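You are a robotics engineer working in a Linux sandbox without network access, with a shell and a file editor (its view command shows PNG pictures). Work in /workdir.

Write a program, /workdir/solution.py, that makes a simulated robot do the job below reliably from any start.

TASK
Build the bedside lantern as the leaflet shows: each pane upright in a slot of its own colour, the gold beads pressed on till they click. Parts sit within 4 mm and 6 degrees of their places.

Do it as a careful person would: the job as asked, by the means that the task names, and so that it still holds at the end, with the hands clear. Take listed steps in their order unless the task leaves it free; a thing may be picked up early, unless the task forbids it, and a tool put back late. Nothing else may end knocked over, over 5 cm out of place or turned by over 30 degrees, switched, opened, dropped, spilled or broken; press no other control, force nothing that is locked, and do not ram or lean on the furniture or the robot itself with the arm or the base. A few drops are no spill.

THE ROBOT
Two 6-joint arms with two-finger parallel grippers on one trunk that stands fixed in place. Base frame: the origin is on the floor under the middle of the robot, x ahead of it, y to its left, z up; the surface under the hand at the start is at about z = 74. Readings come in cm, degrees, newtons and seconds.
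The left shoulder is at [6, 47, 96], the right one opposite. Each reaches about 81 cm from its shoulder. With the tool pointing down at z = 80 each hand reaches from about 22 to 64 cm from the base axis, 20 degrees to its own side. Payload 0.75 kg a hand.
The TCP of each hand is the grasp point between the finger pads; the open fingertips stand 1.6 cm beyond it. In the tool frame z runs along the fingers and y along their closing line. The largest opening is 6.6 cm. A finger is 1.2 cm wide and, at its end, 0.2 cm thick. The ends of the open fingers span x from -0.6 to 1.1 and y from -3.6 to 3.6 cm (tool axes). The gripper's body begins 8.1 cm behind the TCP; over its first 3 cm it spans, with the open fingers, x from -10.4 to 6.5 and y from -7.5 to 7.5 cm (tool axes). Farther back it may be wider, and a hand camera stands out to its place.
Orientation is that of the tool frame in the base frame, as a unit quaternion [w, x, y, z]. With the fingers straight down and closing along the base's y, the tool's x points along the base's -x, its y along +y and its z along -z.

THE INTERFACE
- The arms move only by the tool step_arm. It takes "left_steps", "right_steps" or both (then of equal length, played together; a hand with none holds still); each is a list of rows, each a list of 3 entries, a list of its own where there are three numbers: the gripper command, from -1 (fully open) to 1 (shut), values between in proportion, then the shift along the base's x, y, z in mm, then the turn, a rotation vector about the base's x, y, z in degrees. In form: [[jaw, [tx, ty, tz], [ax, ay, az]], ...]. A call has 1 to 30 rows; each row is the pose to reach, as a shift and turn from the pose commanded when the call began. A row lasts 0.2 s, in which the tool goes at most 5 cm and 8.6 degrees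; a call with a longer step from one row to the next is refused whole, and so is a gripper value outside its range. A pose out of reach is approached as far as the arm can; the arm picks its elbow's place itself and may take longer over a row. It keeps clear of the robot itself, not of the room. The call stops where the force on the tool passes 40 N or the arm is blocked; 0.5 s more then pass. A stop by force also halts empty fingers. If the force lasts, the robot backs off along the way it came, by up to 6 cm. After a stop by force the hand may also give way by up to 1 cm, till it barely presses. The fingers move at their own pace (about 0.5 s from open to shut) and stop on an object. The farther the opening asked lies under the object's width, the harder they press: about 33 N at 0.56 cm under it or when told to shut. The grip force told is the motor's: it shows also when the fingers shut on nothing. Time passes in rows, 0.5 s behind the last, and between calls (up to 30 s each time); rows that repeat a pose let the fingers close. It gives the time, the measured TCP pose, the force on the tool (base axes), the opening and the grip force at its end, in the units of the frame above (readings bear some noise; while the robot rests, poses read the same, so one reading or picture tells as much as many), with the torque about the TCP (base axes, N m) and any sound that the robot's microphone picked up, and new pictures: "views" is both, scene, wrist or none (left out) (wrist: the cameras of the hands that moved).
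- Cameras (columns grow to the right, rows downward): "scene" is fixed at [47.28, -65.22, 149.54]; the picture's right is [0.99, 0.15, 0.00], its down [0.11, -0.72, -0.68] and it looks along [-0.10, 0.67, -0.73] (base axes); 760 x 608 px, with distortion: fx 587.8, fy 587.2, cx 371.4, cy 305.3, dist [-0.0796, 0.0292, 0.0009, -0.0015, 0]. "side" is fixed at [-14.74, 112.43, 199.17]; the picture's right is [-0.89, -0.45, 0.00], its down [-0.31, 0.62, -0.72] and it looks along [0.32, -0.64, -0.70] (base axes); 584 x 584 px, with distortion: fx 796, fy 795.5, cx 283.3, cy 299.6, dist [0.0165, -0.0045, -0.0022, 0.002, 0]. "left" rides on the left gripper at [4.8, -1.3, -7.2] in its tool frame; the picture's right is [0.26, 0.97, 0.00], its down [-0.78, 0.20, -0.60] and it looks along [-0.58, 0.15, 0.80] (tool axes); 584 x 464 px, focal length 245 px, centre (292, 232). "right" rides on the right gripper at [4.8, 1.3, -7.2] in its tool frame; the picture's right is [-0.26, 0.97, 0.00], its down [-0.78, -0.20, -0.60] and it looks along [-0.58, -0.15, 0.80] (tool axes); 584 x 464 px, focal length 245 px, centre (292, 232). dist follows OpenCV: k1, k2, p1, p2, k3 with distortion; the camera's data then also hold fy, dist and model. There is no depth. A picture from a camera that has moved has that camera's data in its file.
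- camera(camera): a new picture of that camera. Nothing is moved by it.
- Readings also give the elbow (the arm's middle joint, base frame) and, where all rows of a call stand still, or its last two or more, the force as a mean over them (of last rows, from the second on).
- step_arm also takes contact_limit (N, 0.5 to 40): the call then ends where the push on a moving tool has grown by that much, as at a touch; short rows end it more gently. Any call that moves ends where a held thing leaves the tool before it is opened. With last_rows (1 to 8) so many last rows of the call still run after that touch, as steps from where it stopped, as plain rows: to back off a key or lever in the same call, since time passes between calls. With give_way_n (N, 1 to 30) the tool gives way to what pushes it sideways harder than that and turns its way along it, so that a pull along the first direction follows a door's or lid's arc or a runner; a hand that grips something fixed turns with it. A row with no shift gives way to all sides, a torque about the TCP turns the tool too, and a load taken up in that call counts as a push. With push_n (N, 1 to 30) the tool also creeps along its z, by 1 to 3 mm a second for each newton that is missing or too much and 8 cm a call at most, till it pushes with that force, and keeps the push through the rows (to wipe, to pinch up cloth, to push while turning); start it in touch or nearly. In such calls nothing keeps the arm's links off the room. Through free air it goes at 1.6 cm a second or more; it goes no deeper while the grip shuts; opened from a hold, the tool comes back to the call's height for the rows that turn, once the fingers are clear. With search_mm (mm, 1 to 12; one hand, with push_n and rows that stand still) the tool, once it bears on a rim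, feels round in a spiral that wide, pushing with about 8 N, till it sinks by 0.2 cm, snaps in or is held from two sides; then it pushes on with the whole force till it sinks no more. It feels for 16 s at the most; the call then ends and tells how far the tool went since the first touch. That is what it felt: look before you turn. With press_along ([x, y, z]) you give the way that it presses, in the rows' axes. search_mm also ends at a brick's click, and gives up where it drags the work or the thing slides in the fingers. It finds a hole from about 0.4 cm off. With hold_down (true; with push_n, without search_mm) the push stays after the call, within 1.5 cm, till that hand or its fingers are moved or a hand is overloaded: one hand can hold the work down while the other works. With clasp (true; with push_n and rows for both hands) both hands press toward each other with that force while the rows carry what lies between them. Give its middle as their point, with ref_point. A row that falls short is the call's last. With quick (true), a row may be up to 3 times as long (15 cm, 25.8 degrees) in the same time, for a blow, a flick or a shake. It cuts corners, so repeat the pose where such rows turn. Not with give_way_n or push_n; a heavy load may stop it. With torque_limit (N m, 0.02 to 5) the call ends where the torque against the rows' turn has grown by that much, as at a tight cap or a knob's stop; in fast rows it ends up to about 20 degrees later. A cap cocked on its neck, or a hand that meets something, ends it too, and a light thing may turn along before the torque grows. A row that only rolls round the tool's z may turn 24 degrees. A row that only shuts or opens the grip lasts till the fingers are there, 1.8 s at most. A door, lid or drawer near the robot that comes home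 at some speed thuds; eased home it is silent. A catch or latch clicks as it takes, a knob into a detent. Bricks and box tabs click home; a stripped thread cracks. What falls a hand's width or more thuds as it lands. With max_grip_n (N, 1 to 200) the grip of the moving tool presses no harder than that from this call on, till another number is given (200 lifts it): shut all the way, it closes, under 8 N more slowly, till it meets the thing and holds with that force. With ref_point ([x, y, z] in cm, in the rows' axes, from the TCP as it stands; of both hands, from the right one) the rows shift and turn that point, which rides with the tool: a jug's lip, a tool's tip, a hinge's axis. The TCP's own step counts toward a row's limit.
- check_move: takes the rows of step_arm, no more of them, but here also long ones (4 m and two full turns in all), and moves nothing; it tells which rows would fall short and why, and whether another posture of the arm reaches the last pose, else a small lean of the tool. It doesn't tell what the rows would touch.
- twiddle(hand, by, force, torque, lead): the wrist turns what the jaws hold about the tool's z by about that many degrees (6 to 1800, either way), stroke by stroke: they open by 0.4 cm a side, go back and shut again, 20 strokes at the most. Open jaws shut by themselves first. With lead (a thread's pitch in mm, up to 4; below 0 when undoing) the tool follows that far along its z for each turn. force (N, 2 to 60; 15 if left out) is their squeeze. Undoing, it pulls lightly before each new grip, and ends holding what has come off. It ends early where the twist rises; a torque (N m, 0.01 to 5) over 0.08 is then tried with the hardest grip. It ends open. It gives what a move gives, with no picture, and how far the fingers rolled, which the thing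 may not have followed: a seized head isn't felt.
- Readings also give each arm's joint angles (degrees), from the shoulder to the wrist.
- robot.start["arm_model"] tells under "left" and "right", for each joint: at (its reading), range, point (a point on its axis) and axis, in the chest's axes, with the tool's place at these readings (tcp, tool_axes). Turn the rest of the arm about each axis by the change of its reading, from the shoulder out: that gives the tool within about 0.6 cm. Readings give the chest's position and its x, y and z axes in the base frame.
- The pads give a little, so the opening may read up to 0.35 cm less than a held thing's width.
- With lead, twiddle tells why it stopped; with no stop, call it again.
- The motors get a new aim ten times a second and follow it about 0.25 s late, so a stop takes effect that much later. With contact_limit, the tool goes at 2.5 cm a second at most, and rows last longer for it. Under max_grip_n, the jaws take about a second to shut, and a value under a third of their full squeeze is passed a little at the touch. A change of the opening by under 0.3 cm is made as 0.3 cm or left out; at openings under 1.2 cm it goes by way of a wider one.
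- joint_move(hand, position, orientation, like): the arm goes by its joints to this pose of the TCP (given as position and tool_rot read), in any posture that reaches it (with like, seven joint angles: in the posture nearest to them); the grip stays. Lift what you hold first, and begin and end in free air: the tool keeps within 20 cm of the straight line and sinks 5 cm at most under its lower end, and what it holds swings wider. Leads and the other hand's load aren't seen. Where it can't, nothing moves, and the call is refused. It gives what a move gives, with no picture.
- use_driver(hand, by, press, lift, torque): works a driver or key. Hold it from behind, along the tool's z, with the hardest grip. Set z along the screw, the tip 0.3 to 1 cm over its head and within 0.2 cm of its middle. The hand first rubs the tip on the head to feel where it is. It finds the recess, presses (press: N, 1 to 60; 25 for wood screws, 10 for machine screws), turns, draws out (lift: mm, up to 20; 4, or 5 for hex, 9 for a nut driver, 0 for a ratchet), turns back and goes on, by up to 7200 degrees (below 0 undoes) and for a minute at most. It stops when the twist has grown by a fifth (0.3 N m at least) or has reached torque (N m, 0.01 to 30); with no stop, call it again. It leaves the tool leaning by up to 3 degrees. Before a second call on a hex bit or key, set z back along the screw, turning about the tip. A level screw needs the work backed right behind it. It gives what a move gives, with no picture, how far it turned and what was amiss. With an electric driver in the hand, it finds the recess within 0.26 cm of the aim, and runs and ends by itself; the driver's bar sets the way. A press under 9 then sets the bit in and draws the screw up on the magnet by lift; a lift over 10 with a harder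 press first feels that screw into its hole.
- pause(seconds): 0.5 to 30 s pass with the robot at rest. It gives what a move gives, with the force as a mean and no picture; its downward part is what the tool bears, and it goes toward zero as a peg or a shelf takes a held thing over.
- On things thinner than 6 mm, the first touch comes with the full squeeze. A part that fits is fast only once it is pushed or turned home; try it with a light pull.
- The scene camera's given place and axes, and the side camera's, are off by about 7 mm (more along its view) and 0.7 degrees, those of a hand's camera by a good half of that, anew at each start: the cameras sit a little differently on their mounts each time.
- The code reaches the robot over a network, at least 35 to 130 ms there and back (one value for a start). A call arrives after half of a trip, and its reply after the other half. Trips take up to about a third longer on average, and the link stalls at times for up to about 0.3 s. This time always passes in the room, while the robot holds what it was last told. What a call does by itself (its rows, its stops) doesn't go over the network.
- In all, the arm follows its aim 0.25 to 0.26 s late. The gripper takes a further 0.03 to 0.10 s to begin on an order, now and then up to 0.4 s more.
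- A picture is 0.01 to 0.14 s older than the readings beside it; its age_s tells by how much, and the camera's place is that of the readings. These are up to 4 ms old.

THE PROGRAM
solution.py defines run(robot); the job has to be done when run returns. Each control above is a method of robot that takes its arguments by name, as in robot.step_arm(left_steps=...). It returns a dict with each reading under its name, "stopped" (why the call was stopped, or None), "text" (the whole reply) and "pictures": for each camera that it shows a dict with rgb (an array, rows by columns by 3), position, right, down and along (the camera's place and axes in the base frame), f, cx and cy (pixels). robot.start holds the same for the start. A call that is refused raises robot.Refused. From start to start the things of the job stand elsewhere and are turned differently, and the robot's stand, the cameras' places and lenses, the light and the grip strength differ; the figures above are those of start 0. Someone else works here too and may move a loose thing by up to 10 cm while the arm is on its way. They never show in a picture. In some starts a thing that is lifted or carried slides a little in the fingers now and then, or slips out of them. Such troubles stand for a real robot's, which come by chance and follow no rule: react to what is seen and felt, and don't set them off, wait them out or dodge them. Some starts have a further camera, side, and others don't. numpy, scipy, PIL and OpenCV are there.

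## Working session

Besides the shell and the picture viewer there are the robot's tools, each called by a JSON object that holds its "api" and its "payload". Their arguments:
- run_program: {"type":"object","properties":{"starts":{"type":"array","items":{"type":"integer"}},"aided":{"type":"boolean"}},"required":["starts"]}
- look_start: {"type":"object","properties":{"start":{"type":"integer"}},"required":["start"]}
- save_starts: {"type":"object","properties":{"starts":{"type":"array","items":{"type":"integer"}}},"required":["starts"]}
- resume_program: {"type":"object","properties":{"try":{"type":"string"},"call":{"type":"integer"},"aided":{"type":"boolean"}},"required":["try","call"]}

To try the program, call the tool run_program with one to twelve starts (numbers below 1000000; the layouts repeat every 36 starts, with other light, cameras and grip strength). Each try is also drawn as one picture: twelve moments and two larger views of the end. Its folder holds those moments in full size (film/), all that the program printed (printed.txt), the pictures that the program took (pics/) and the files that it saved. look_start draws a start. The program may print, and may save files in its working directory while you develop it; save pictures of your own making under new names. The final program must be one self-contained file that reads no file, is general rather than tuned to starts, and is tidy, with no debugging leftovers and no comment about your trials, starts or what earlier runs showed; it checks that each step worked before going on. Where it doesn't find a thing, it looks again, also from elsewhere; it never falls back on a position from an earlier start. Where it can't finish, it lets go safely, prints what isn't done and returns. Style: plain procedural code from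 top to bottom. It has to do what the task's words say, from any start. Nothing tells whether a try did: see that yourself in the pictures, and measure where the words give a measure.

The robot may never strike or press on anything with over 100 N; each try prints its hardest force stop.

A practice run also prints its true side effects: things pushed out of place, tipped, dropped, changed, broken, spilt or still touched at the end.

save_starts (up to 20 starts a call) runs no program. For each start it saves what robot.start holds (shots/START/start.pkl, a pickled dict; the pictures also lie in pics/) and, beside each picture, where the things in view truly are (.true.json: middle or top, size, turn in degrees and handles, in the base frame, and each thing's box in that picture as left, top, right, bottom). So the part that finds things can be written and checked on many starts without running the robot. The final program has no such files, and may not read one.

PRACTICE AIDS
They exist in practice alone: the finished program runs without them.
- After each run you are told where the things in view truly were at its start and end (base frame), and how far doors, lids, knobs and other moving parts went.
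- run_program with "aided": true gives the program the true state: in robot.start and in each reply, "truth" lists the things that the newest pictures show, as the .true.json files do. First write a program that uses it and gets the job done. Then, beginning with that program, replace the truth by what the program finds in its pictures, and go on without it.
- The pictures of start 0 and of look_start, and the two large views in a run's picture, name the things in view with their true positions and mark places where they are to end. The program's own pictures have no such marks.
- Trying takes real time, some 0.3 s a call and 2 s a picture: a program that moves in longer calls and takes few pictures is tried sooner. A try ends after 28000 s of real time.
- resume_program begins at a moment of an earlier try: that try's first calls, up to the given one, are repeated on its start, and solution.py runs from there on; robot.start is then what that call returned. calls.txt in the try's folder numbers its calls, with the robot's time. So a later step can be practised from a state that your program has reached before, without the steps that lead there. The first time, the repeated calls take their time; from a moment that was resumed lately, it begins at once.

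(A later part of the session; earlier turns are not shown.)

```bash
cd /workdir && cat src/i_move.py src/j_skills.py src/k_job.py
```

```text
# ---------------------------------------------------------------- moving and looking

SAG = np.array([0, 1.0, 0.5, 0, 0.15, 0])  # how far the joints hang from their command
FRICTION = np.array([0.13, 0.75, 0.28, 0.16, 0.22, 0.2])  # and how far they trail it


def play(world, hand, commands, **options):
    """Runs commanded joint angles as rows and returns the last reply; a stop raises RuntimeError."""
    arm = world[hand]
    for first in range(0, len(commands), 30):
        poses = chain(np.array(commands[first:first + 30]))[6]
        turns = Rotation.from_matrix(poses[:, :3, :3] @ arm["command"][:3, :3].T).as_rotvec(degrees=True)
        shifts = 10 * (poses[:, :3, 3] - arm["command"][:3, 3])
        rows = [[arm["jaw"], s.tolist(), t.tolist()] for s, t in zip(shifts, turns)]
        reply = world["robot"].step_arm(**{hand + "_steps": rows}, **options)
        take_readings(world, reply)
        arm["command"] = poses[-1]
        DEBUG("play", hand, commands[first:first + 30], reply)
        if "commanded pose is now" in reply["text"]:
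            arm["command"] = arm["read"]
        if reply["stopped"] or arm["command"] is arm["read"]:
            raise RuntimeError(reply["stopped"] or "a pose was out of reach")
    return reply


def follow(world, hand, steps):
    """Moves through joint angles, leading each joint by its sag and friction."""
    before, commands = world[hand]["joints"], []
    lead = solve_joints(world[hand]["command"]) - before
    for joints in steps:
        push = np.clip((joints - before) / 0.1, -1, 1)
        lead = lead + np.abs(push) * (np.sign(push) * FRICTION - SAG - lead)
        commands.append(joints + lead)
        before = joints
    return play(world, hand, commands)


def set_command(world, hand, joints):
    """A short move to an absolute pose, after which the program and the robot agree on what is commanded."""
    T = chain(joints - SAG)[6]
    x, y, z, w = Rotation.from_matrix(T[:3, :3]).as_quat().tolist()
    take_readings(world, world["robot"].joint_move(hand=hand, position=(T[:3, 3] + SHOULDER[hand]).tolist(), orientation=[w, x, y, z]))
    world[hand]["command"] = T


def set_fingers(world, hand, gap):
    world[hand]["jaw"] = float(1 - 2 * gap / WIDEST)
    return play(world, hand, [solve_joints(world[hand]["command"])] * 2)


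def glide(world, hand, T, pace=1.5):
    """Takes the tool in a straight line to a pose."""
    start = placed(world, hand)
    way = untwist(inverse(start) @ T)
    count = int(max(np.linalg.norm(way[:3]) / pace, np.linalg.norm(way[3:]) / 4)) + 2
    steps = joints_for(world, hand, start @ twist(np.arange(1, count + 1)[:, None] / count * way))
    if np.any(steps[:, 2] < 16) or np.abs(np.diff(steps, axis=0, prepend=[world[hand]["joints"]])).max() > 40:
        raise RuntimeError("the straight way is out of reach")
    return follow(world, hand, steps)


def nudge(world, hand, point, by):
    """Shifts a point that rides with the hand by a small step, using only the three stiff joints."""
    arm = world[hand]
    slopes = motion(world, hand)[:, world["frames"][hand + " joints"]["slot"]][:, :3]
    change = np.r_[np.linalg.solve(slopes[:3] + np.radians(np.cross(slopes[3:].T, point).T), by), 0, 0, 0]
    lead, wanted = solve_joints(arm["command"]) - arm["joints"], 0.7 * np.sign(change) * FRICTION - SAG
    lead = np.where(change > 0.03, np.maximum(lead, wanted), np.where(change < -0.03, np.minimum(lead, wanted), lead))
    return play(world, hand, [arm["joints"] + lead + share * change for share in (0.5, 1, 1)])


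def settle(world, hand, T, point, slack, tries=5):
    """Nudges until a point in the hand's frame is where the pose T would have it; returns the sideways miss."""
    for remaining in range(tries, -1, -1):
        at = apply(placed(world, hand), point)
        miss = apply(T, point) - at
        DEBUG("settle", hand, miss)
        if remaining == 0 or np.linalg.norm(miss[:2]) < slack and abs(miss[2]) < max(slack, 0.15):
            return np.linalg.norm(miss[:2])
        nudge(world, hand, at, miss)


def travel(world, hand, goal):
    """Takes the hand to joint angles in free air, parking the other hand if it is in the way."""
    maps = height_maps(world)
    steps = route(world, maps, hand, goal)
    if steps is None and not is_parked(world, OTHER[hand]):
        park(world, OTHER[hand])
        steps = route(world, maps, hand, goal)
    if steps is None:
        raise RuntimeError("there is no free path")
    follow(world, hand, steps)
    if np.linalg.norm(world[hand]["read"][:3, 3] - chain(goal)[6][:3, 3]) > 0.7:
        set_command(world, hand, goal)


def is_parked(world, hand):
    return np.abs(world[hand]["joints"] - PARKED[hand]).max() < 5


def park(world, hand):
    if not is_parked(world, hand):
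        steps = route(world, height_maps(world), hand, PARKED[hand])
        if steps is None:
            raise RuntimeError("there is no free path")
        follow(world, hand, steps)
        set_command(world, hand, PARKED[hand])


def look(world, camera, unsure=()):
    """Takes a picture and corrects the model by it; a loose thing that keeps missing its place counts as lost."""
    view = prepare(world["robot"].camera(camera=camera)["pictures"][camera])
    view["camera"] = camera + " camera"
    DEBUG("look", view, unsure)
    fits = study(world, view, unsure)
    for name, fit in fits.items():
        frame = world["frames"][name]
        frame["sightings"] = frame.get("sightings", 0) + good(fit)
        frame["misses"] = 0 if good(fit) else frame.get("misses", 0) + poor(fit)
        if frame["parent"] == "board" and frame["misses"] > min(frame["sightings"], 2) and name != "plinth":
            print(f"The {frame['kind']} is not where it was.")
            frame["known"] = False
        elif frame["kind"] == "bead" and good(fit) and fit[1] > 24 and frame.get("seat") is None and frame["evidence"] < 25:
            weigh_ends(world, view, name)
    discover(world, view)
    DEBUG("looked", view, fits)
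    return fits


def go_and_see(world, hand, target, wish, points=None, bodies=None, avoid=None):
    """Takes the hand to a viewpoint near the wish from which the points are seen; returns whether there is one."""
    maps, other = height_maps(world), OTHER[hand]
    joints, cost = viewpoints(world, maps, hand, target, wish)
    avoid = loaded_points(world, other, world[other]["joints"]) if avoid is None else avoid
    k = np.flatnonzero(apart(loaded_points(world, hand, joints, WIDEST), avoid))[:40]
    if points is not None:
        cost[k] += [5 * hidden_share(world, hand, q, points, bodies) for q in joints[k]]
    for best in k[np.argsort(cost[k])][:6]:
        steps = route(world, maps, hand, joints[best])
        if steps is not None:
            follow(world, hand, steps)
            if world[hand]["jaw"] > -1 and world[hand]["holds"] is None:
                set_fingers(world, hand, WIDEST)
            return True
    return False


# board x, y (for the left hand; mirrored for the right), then azimuth, elevation, distance and roll of the line of sight
SURVEY = [(-6, 27, -15, 60, 37, 0), (-14, 34, 30, 70, 30, 60), (-2, 22, -60, 35, 30, 0), (-14, 12, -90, 70, 24, -60),
          (2, 26, -30, 70, 30, 150), (-4, 0, -30, 55, 30, 0), (-12, 4, -50, 72, 30, -150), (0, 0, -50, 30, 24, 0)]


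def survey_view(world, hand, x, y, azimuth, elevation, distance, roll):
    side = 1 if hand == "left" else -1
    if go_and_see(world, hand, apply(placed(world, "board"), (x, side * y, 2)), (side * azimuth, elevation, distance, side * roll)):
        look(world, hand)


def look_from_afar(world):
    for camera in ("scene", "side"):
        if camera + " camera" in world["frames"]:
            look(world, camera)


def survey(world):
    """Finds the kit, and learns the arms' and cameras' errors by seeing it from many postures."""
    for hand in HANDS:
        set_command(world, hand, raised(world, hand, world[hand]["joints"], 104))
    for hand in HANDS:
        follow(world, hand, through([world[hand]["joints"], PARKED[hand]]))
    view = prepare(world["robot"].camera(camera="scene")["pictures"]["scene"])
    view["camera"] = "scene camera"
    if lay_out(world, view) < 0.25:
        raise RuntimeError("the board with the kit is not to be seen")
    look_from_afar(world)
    for hand in HANDS:
        for wish in SURVEY:
            survey_view(world, hand, *wish)
        park(world, hand)


def search(world):
    """Looks for lost things: from afar with the arms out of the way, then closely where they were, then everywhere."""
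    if not missing(world):
        return
    for hand in HANDS:
        park(world, hand)
    look_from_afar(world)
    for name in missing(world):
        last = apply(placed(world, name), middle_of(world, name)) * (1, 1, 0) + (TABLE_HEIGHT + 2) * UP
        for hand in sorted(HANDS, key=lambda hand: np.linalg.norm(SHOULDER[hand] - last)):
            for swing, elevation in ((0, 72), (50, 45), (-50, 45)):
                if name in missing(world) and go_and_see(world, hand, last, (heading(last - SHOULDER[hand]) + swing, elevation, 30, 0)):
                    look(world, hand)
            park(world, hand)
    for hand in HANDS:
        for wish in SURVEY:
            if missing(world):
                survey_view(world, hand, *wish)
        park(world, hand)


# ---------------------------------------------------------------- taking and placing

HOVER = 0.5
STIFFNESS = np.array([300.0, 490, 360, 230, 230, 230])  # N cm for each degree between a joint and its command


def clear_the_line(world, hand, line):
    """Parks the other hand if it stands in the way of these tool poses; returns the points that this arm sweeps."""
    swept, other = loaded_points(world, hand, joints_for(world, hand, line), WIDEST), OTHER[hand]
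    if not apart(swept, loaded_points(world, other, world[other]["joints"])).all():
        park(world, other)
    return swept


def lose(world, name):
    """Notes that a thing is no longer in the hand or at its place."""
    T = inverse(placed(world, "board")) @ placed(world, name)
    set_frame(world, name, "board", T, np.zeros(6), known=False, seat=None)
    for hand in HANDS:
        if world[hand]["holds"] == name:
            world[hand]["holds"] = None


def check_grip(world, hand):
    name, width = world[hand]["holds"], world[hand]["grip"]["width"]
    if not max(width - 0.6, 0.15) < world[hand]["gap"] < width + 0.5:
        lose(world, name)
        raise RuntimeError(f"the {world['frames'][name]['kind']} is not in the fingers")


def take(world, hand, name, grip):
    """Grips a part from above and lifts it clear."""
    kind, start = world["frames"][name]["kind"], placed(world, name)
    cost, rise = stances(world, height_maps(world, name), hand, kind, start, grip["tools"], grip["opening"])
    tool, rise = grip["tools"][cost.argmin()], max(rise[cost.argmin()], 5.0)
    line = shift(np.linspace(0, rise, 4)[:, None] * UP) @ start @ tool
    clear_the_line(world, hand, line)
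    set_fingers(world, hand, grip["opening"])
    travel(world, hand, joints_for(world, hand, line[-1]))
    for height, leeway in ((4.0, 0.3), (0.0, 0.1)):
        glide(world, hand, shift(height * UP) @ placed(world, name) @ tool)
        allow_slip(world, name, leeway)
        fit = look(world, hand, [name]).get(name)
        if poor(fit):
            lose(world, name)
            raise RuntimeError(f"the {kind} is not where it was")
        change = untwist(inverse(start) @ placed(world, name))
        if np.linalg.norm(change[:3]) > 0.8 or np.linalg.norm(change[3:]) > 15:
            raise RuntimeError(f"the {kind} lies otherwise than it seemed")
    settle(world, hand, placed(world, name) @ tool, apply(inverse(tool), grip["point"]), 0.12)
    set_fingers(world, hand, 0)
    pads = placed(world, hand) @ shift(apply(inverse(tool), grip["point"]))
    ideal = placed(world, hand) @ inverse(tool)
    askew = untwist(inverse(pads) @ placed(world, name) @ inverse(ideal) @ pads) * (1, 0, 1, 0, 1, 0)
    held = inverse(placed(world, hand)) @ pads @ twist(askew) @ inverse(pads) @ ideal
    set_frame(world, name, hand, held, spread(0.04, 0.5), seat=None)
    world[hand].update(holds=name, grip=grip)
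    check_grip(world, hand)
    glide(world, hand, shift(rise * UP) @ placed(world, hand))
    see_load(world, hand, 0.25)


def see_load(world, hand, slip):
    """Checks that the part is still held and measures how it sits in the fingers."""
    check_grip(world, hand)
    allow_slip(world, world[hand]["holds"], slip)
    return look(world, hand).get(world[hand]["holds"])


def post_watcher(world, hand, place, line, swept):
    """Takes the other hand's camera to where it sees the held part go into its seat, across the fingers' plane."""
    name, hover = world[hand]["holds"], shift((place["depth"] + HOVER) * UP) @ line[0]
    foot = apply(seat_pose(world, place), (place["depth"] + HOVER) * UP)
    points = foot + np.linspace(0, 2 * middle_of(world, name)[2], 5)[:, None] * UP
    bodies = [(kind_of(world, other)["shape"], placed(world, other)) for other in things(world) if other != name]
    wish = (heading(hover[:3, 1]) + np.array([0, 180]), 30, 17, 0)
    return go_and_see(world, OTHER[hand], points[1], wish, points, bodies + [(GRIPPER_SHAPE, hover)], swept)


def put(world, hand, place):
    """Carries the held part to a place, lowers it in under the eyes of both hands' cameras and lets go."""
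    name, grip = world[hand]["holds"], world[hand]["grip"]
    kind, depth = world["frames"][name]["kind"], place["depth"]
    alike = turn("z", np.arange(0, 360, KINDS[kind]["period"]))
    tools = alike @ inverse(placed(world, name)) @ placed(world, hand)
    entry = seat_entry(world, place)
    cost, rise = stances(world, height_maps(world), hand, kind, seat_pose(world, place), tools, grip["opening"], entry)
    alike, rise = alike[cost.argmin()], rise[cost.argmin()]

    def tool_at(height):
        return shift(height * UP) @ seat_pose(world, place) @ alike @ inverse(placed(world, name)) @ placed(world, hand)

    def foot():
        return apply(inverse(placed(world, hand)) @ placed(world, name), np.zeros(3))

    line = shift(np.linspace(0, 1, 4)[:, None] * (entry + rise * UP)) @ tool_at(0)
    swept = clear_the_line(world, hand, line)
    travel(world, hand, joints_for(world, hand, line[-1]))
    cameras = [OTHER[hand], hand] if depth and post_watcher(world, hand, place, line, swept) else [hand]
    allow_slip(world, "plinth", 0.1)
    see_load(world, hand, 0.25)
    look(world, cameras[0])
    glide(world, hand, shift(0.4 * entry) @ tool_at(depth + HOVER + 0.8))
    for attempt in range(6):
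        glide(world, hand, tool_at(depth + HOVER))
        for _ in range(3):
            settle(world, hand, tool_at(depth + HOVER), foot(), place["slack"])
            check_grip(world, hand)
            allow_slip(world, name, 0.02)
            for camera in cameras:
                look(world, camera)
            if settle(world, hand, tool_at(depth + HOVER), foot(), place["slack"], 0) < 1.3 * place["slack"]:
                break
        if lower(world, hand, tool_at, foot(), depth, kind == "bead" and depth > 0):
            break
        print(f"The {kind} met the rim; aiming again.")
        allow_slip(world, name, 0.15)
        allow_slip(world, "plinth", 0.05)
    else:
        glide(world, hand, shift(entry) @ tool_at(rise))
        raise RuntimeError(f"the {kind} does not go in")
    set_fingers(world, hand, grip["opening"])
    world[hand]["holds"] = None
    set_frame(world, name, place["parent"], place["pose"] @ alike, spread((0.05, 0.08, 0.05), (0.6, 1.0, 0.5)), seat=place)
    allow_slip(world, "plinth", 0.05)
    glide(world, hand, shift(max(rise - depth, 4) * UP) @ placed(world, hand))
    fits = [look(world, camera, [name]).get(name) for camera in cameras[:1]]
    DEBUG("put", name, place)
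    if not any(map(good, fits)) and any(map(poor, fits)):
        lose(world, name)
        raise RuntimeError(f"the {kind} did not stay in its place")


def lower(world, hand, tool_at, foot, depth, snaps):
    """Lowers the part in steps; returns whether it went all the way down."""
    for height in np.linspace(depth - 0.1, -0.1, int(depth / 0.65) + 2):
        glide(world, hand, tool_at(height), 0.4)
        miss = apply(placed(world, hand), foot) - apply(tool_at(height), foot)
        DEBUG("lower", hand, height, miss)
        if miss[2] > 0.38 and height + miss[2] > 0.3:
            return snaps and height + miss[2] < depth - 0.5 and press(world, hand, tool_at, foot)
    return not snaps or press(world, hand, tool_at, foot)


def press(world, hand, tool_at, foot):
    """Presses straight down, harder and harder, until a click is heard; returns whether there was one."""
    start = solve_joints(world[hand]["command"])
    slopes = motion(world, hand)[:, world["frames"][hand + " joints"]["slot"]]
    lever = np.degrees(slopes[2] + np.radians(np.cross(slopes[3:].T, apply(placed(world, hand), foot))[:, 2]))
    for force in range(4, 33, 4):
        reply = play(world, hand, [start - force * lever / STIFFNESS] * 2)
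        DEBUG("press", hand, force, apply(placed(world, hand), foot) - apply(tool_at(0), foot), reply)
        if "click" in reply["text"]:
            break
    play(world, hand, [start - 0.5 * force * lever / STIFFNESS, start])
    return "click" in reply["text"]


# ---------------------------------------------------------------- the job

def back_off(world):
    """After trouble: notes what has left the fingers and takes the hands straight up until they are clear."""
    for hand in HANDS:
        if world[hand]["holds"] and world[hand]["gap"] < max(world[hand]["grip"]["width"] - 0.6, 0.15):
            lose(world, world[hand]["holds"])
        if world[hand]["holds"] is None and world[hand]["jaw"] == 1:
            set_fingers(world, hand, world[hand]["grip"]["opening"])
        depth = intrusion(height_maps(world), TRAVEL, loaded_points(world, hand, world[hand]["joints"])).max()
        if depth > 0.3:
            glide(world, hand, shift(min(depth + 0.5, 6) * UP) @ placed(world, hand))


def unload(world, hand, place):
    """Puts the held part in its place if this grip can, otherwise down where the next grip can go on from."""
    name, grip = world[hand]["holds"], world[hand]["grip"]
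    kind, maps = world["frames"][name]["kind"], height_maps(world)
    tools = turn("z", np.arange(0, 360, KINDS[kind]["period"])) @ inverse(placed(world, name)) @ placed(world, hand)

    def cost(end):
        return stances(world, maps, hand, kind, seat_pose(world, end), tools, grip["opening"], seat_entry(world, end))[0].min()

    if np.isinf(cost(place)):
        place = min(spare_places(world, maps, name), key=cost)
    if np.isinf(cost(place)):
        raise RuntimeError(f"there is nowhere to put the {kind}")
    put(world, hand, place)


def bring(world, kind, place, finals):
    """Brings a part of this kind to its place, whatever goes wrong on the way; returns whether it is there."""
    end = place
    for attempt in range(10):
        try:
            DEBUG("step", kind, place)
            hand = next((hand for hand in HANDS if world[hand]["holds"]), None)
            if hand is None:
                search(world)
                names = [name for name in things(world, kind)
                         if not any(world["frames"][name].get("seat") is final for final in finals)]
                plans = [(*plan_move(world, height_maps(world, name), name, place, False), name) for name in names]
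                if min((plan[0] for plan in plans), default=0) > 6:
                    plans = [(*plan_move(world, height_maps(world, name), name, place), name) for name in names]
                cost, hand, grip, end, name = min(plans, key=lambda plan: plan[0], default=(np.inf,) * 5)
                DEBUG("plan", name, cost, hand, grip, end)
                if np.isinf(cost):
                    return False
                take(world, hand, name, grip)
            unload(world, hand, end)
            if occupant(world, place):
                return True
        except (RuntimeError, world["robot"].Refused) as trouble:
            print(f"Trouble with a {kind}: {trouble}.")
            back_off(world)
    return False


def run(robot):
    world = new_world(robot)
    DEBUG("world", world)
    survey(world)
    search(world)

    def far_first(places, hand):
        return sorted(places, key=lambda place: -np.linalg.norm(seat_pose(world, place)[:2, 3] - SHOULDER[hand][:2]))

    steps = [("candle", RING)]
    steps += [(SIDE_COLOURS[k] + " pane", SLOTS[k]) for k in np.argsort([-np.linalg.norm(seat_pose(world, place)[:2, 3] - SHOULDER["left"][:2]) for place in SLOTS])]
    steps += [("post", place) for place in far_first(SOCKETS, "right")]
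    steps += [("roof", TOP)] + [("bead", place) for place in PINS]
    for number, (kind, place) in enumerate(steps):
        if not bring(world, kind, place, [place for _, place in steps[:number]]):
            print(f"Not done: the {kind} and what follows it.")
            break
    for hand in HANDS:
        park(world, hand)
```

```bash
cd /workdir && cat hooks.py build.sh lib.py dry.py x.py
```

```text
# ---- development hooks (never in the final file)
import pickle as _pk, time as _tm, os as _os
_D = {'w': None, 'log': [], 'n': 0, 'calls': 0, 't0': _tm.process_time(), 'time': 0, 'truth': None}
np.set_printoptions(linewidth=250, suppress=True, precision=2)
_ALL = [RING] + SLOTS + SOCKETS + [TOP] + PINS
def _pname(p):
    for k, q in enumerate(_ALL):
        if q is p: return (['ring'] + ['slot%d' % i for i in range(6)] + ['socket%d' % i for i in range(6)] + ['top'] + ['pin%d' % i for i in range(6)])[k]
    return None if p is None else 'spare%s' % p['pose'][:3, 3].round(0)
def _snap(w):
    fr = {k: dict(f, seat=next((i for i, q in enumerate(_ALL) if q is f.get('seat')), f.get('seat'))) for k, f in w['frames'].items()}
    return {**{k: v for k, v in w.items() if k not in ('robot', 'frames')}, 'frames': fr}
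def _unsnap(s, robot=None):
    for f in s['frames'].values():
        if isinstance(f.get('seat'), int): f['seat'] = _ALL[f['seat']]
    s['robot'] = robot
    return s
class _Spy:
    def __init__(s, r): s.r = r; s.start = r.start; s.Refused = r.Refused
    def __getattr__(s, k):
        def f(**a):
            if _D['calls'] > _D.get('limit', 2500): _pk.dump(_D['log'], open('dbg/moves.pkl', 'wb')); raise KeyError('dev stop')
            _D['calls'] += 1; o = getattr(s.r, k)(**a); _D['time'] = o.get('time_s', _D['time'])
            if o.get('truth'): _D['truth'] = o['truth']
            if k == 'camera': _D['pic'] = {x: y for x, y in o['pictures'][a['camera']].items() if x != 'rgb'}
            extra = [l for l in o['text'].split('\n') if l and not l.startswith(('left', 'right', 'chest', 'time_s'))] if k != 'camera' else []
            if extra: print('   #%d %s: %s' % (_D['calls'], k, ' | '.join(extra)[:400]))
            return o
        return f
def DEBUG(tag, *a):
    w = _D['w']; c = '#%d' % _D['calls']
    if tag == 'world':
        _D['w'] = a[0]; a[0]['robot'] = _Spy(a[0]['robot']); _os.makedirs('dbg', exist_ok=True)
    elif tag == 'play':
        _D['log'].append((_D['calls'], a[0], np.array(a[1]), w[a[0]]['joints'].copy(), w[a[0]]['force'], w[a[0]]['gap'], _D.get('ctx')))
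    elif tag == 'look':
        if not _D.get('dry'): _pk.dump((_snap(w), _D['pic'], a[0]['camera'], list(a[1])), open('dbg/look%04d.pkl' % _D['calls'], 'wb'))
        _D['before'] = {k: placed(w, k) for k in things(w)}; _D['cam'] = placed(w, a[0]['camera'])
    elif tag == 'looked':
        f = a[1]; held = [w[h]['holds'] for h in HANDS if w[h]['holds']]; o = ''
        for k in held:
            h = w['frames'][k]['parent']
            o += ' %s %.2f/%d d%s sd %.2f' % (k, *f.get(k, (0, 0)), (inverse(placed(w, 'plinth')) @ placed(w, k))[:3, 3] - (inverse(_D['before']['plinth']) @ _D['before'][k])[:3, 3], doubt_between(w, k, 'plinth', placed(w, k)[:3, 3]))
        print('  %s look %s n%d mean %.2f%s%s' % (c, a[0]['camera'][:5], len(f), np.mean([x[0] for x in f.values()] or 0), o, ''.join(' LOW %s %.2f/%d' % (k, *x) for k, x in f.items() if x[0] < .38 and x[1] >= 12)))
    elif tag == 'step':
        print('%s t=%.0f cpu=%.0f STEP %s %s' % (c, _D['time'], _tm.process_time() - _D['t0'], a[0], _pname(a[1])))
        if not _D.get('dry'): _pk.dump(_snap(w), open('dbg/step%04d.pkl' % _D['calls'], 'wb')); _pk.dump(_D['log'], open('dbg/moves.pkl', 'wb'))
    elif tag == 'plan':
        g = a[3]
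        if isinstance(g, dict): print(' plan %s cost %.2f %s width %.2f tilt %.0f -> %s' % (a[0], a[1], a[2], g['width'], np.degrees(np.arctan2(-g['tools'][0][2, 0], -g['tools'][0][2, 2])), _pname(a[4])))
        else: print(' no plan')
    elif tag == 'settle': print('    settle', a[1])
    elif tag == 'lower': print('   %s lower %.2f miss %s F %s' % (c, a[1], a[2], w[a[0]]['force']))
    elif tag == 'press': print('   %s press %.0f at %s F %s' % (c, a[1], a[2], w[a[0]]['force']))
    elif tag == 'put': print(' put', a[0], untwist(twist(w['error'][w['frames'][a[0]]['slot']])), 'plinth', untwist(inverse(placed(w, 'board')) @ placed(w, 'plinth')))
    elif tag == 'ends': print('    ends', a[0], a[1][:5], np.array(a[2]).ravel(), '%.1f' % a[3])
    else: print('    found?', tag, a[0][:5], '%.2f %.2f/%d' % a[1:4], a[4])
#!/bin/sh
# dev build: ./build.sh [extra files]; final build: ./build.sh final
cd /workdir
if [ "$1" = final ]; then cat src/*.py | grep -v '^ *DEBUG(' > solution.py; else cat src/*.py hooks.py "$@" > solution.py; fi
import pickle,glob,sys,time,json,os
for _f in sorted(glob.glob('/workdir/src/*.py')): exec(compile(open(_f).read(),_f,'exec'))
np.set_printoptions(linewidth=200,suppress=True,precision=2)
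class Still:
    def __init__(s,start): s.start=start
def start_of(n):
    d=pickle.load(open(f'/workdir/shots/{n}/start.pkl','rb'))
    d['truth']=max((json.load(open(f))['things'] for f in glob.glob(f'/workdir/shots/{n}/pics/*.true.json')),key=len); return d
def mkview(p,c): v=prepare(p); v['camera']=c+' camera'; return v
def overlay(world,view,scale=1,wanted=None):
    im=cv2.resize(np.clip(255*(view['rgb']/255)**.8,0,255).astype(np.uint8)[...,::-1],None,fx=scale,fy=scale,interpolation=cv2.INTER_CUBIC).copy()
    s=samples(world,view,wanted or things(world),3,400)
    if s is not None:
        o,l=edge_candidates(view,s,2); w=(l*np.exp(-.5*(o/.9)**2)).sum(1)
        for i,(p,n) in enumerate(zip(s['pixel'],s['normal'])):
            t=np.array([n[1],-n[0]])*.7
            cv2.line(im,tuple((((p-t+.5)*scale-.5)*16).astype(int)),tuple((((p+t+.5)*scale-.5)*16).astype(int)),(0,255,0) if w[i]>.15 else (255,0,255),1,cv2.LINE_AA,4)
    return im[::-1,::-1].copy() if view['camera'][0] in 'lr' else im
def grid(ims,cols,out='/workdir/v/a.png'):
    H=max(i.shape[0] for i in ims);W=max(i.shape[1] for i in ims)
    ims=[np.pad(i,((0,H-i.shape[0]),(0,W-i.shape[1]),(0,0))) for i in ims]
    while len(ims)%cols: ims.append(ims[0]*0)
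    cv2.imwrite(out,np.vstack([np.hstack(ims[i:i+cols]) for i in range(0,len(ims),cols)]))
def true_board(tr):
    posts=[t for t in tr if t['name']=='lantern post']; panes=[t for t in tr if 'pane' in t['name']]
    A=np.vstack([POST_STANDS[:,:2,3],PANE_STANDS[:,:2,3]])[[0,1,2,3,4,5,8,7,6,10,9,11]]
    Bp=np.array([t['centre'][:2] for t in posts+panes])
    a0,b0=A.mean(0),Bp.mean(0); H=(A-a0).T@(Bp-b0); yaw=np.degrees(np.arctan2(H[0,1]-H[1,0],H[0,0]+H[1,1]))
    return shift(b0[0],b0[1],74.6)@turn('z',yaw)@shift(-a0[0],-a0[1])
def fs(f): return ' '.join('%s:%.2f/%d'%(k.replace(' ',''),*v) for k,v in sorted(f.items()))
def DEBUG(*a): pass
# kinematic dry run: true layout, perfect robot, no pictures
from lib import *
import lib
exec(open('hooks.py').read(),lib.__dict__)
class Bot:
    class Refused(Exception): pass
    def __init__(s,d):
        s.start=d; s.T={}; s.gap={h:6.6 for h in HANDS}; s.t=0; s.pics=0; s.lead={h:np.zeros(6) for h in HANDS}
        for h in HANDS:
            w,x,y,z=d[h+'_tool_rot']; s.T[h]=pose(Rotation.from_quat([x,y,z,w]).as_matrix(),d[h+'_position']-SHOULDER[h])
    def rep(s):
        o=dict(stopped=None,text='left click',time_s=s.t)
        for h,T in s.T.items():
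            q=Rotation.from_matrix(T[:3,:3]).as_quat(); o.update({h+'_position':T[:3,3]+SHOULDER[h],h+'_tool_rot':[q[3],*q[:3]],h+'_grip_width':s.gap[h],h+'_contact_force':[0,0,0]})
        return o
    def joint_move(s,hand,position,orientation):
        w,x,y,z=orientation; s.T[hand]=pose(Rotation.from_quat([x,y,z,w]).as_matrix(),position-SHOULDER[hand]); s.t+=1.5; return s.rep()
    def step_arm(s,**k):
        for h in HANDS:
            if h+'_steps' in k:
                R=k[h+'_steps']; a=np.array([[0]*6]+[r[1]+r[2] for r in R]); a[:,:3]/=10; P=twist(a)
                dd=np.linalg.norm(np.diff(a[:,:3],axis=0),axis=1).max(); da=np.linalg.norm(untwist(inverse(P[:-1])@P[1:])[:,3:],axis=1).max()
                if dd>5 or da>8.6: print('LONG',dd,da)
                s.T[h]=pose(P[-1,:3,:3]@s.T[h][:3,:3],s.T[h][:3,3]+a[-1,:3]); s.t+=.2*len(R)+.6
                s.gap[h]=(1-R[-1][0])*3.3 if R[-1][0]<1 else s.width
        return s.rep()
def dry(n,beads=None):
    d=start_of(n); bot=Bot(d); lib._D.update(dry=True,calls=0); lib.SAG[:]=0; lib.FRICTION[:]=0
    def look(world,camera,unsure=()): bot.pics+=1; return {k:(.7,50) for k in things(world)}
    def survey(w):
        v=mkview(d['pictures']['scene'],'scene'); lay_out(w,v)
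        B=true_board(d['truth']); set_frame(w,'board',None,B,np.zeros(6))
        for t in d['truth']:
            for k in('plinth','candle','roof'):
                if k in t['name']: set_frame(w,k,'board',inverse(B)@shift(t['centre'][0],t['centre'][1],74.6)@turn('z',t['yaw']+90),np.zeros(6),known=True)
        for rep in range(2):
            for c in d['pictures']: v=mkview(d['pictures'][c],c); study(w,v,[]); discover(w,v)
        for k in missing(w): del w['frames'][k]
        P={k:inverse(placed(w,'board'))@placed(w,k) for k in things(w,'bead')}; w['error']*=0
        for k,T in P.items(): set_frame(w,k,'board',T,np.zeros(6))
        for h in HANDS: follow(w,h,through([w[h]['joints'],PARKED[h]]))
        for h in HANDS:
            for wish in SURVEY: survey_view(w,h,*wish)
            park(w,h)
    def take(world,hand,name,grip): bot.width=grip['width']; return take0(world,hand,name,grip)
    lib.look,lib.survey,lib.take=look,survey,take
    lib.run(bot); print('END',n,'t',round(bot.t),'pics',bot.pics,'calls',lib._D['calls'])
take0=lib.take
if __name__=='__main__':
    for n in map(int,sys.argv[1:]): dry(n)
_D['limit']=260
```

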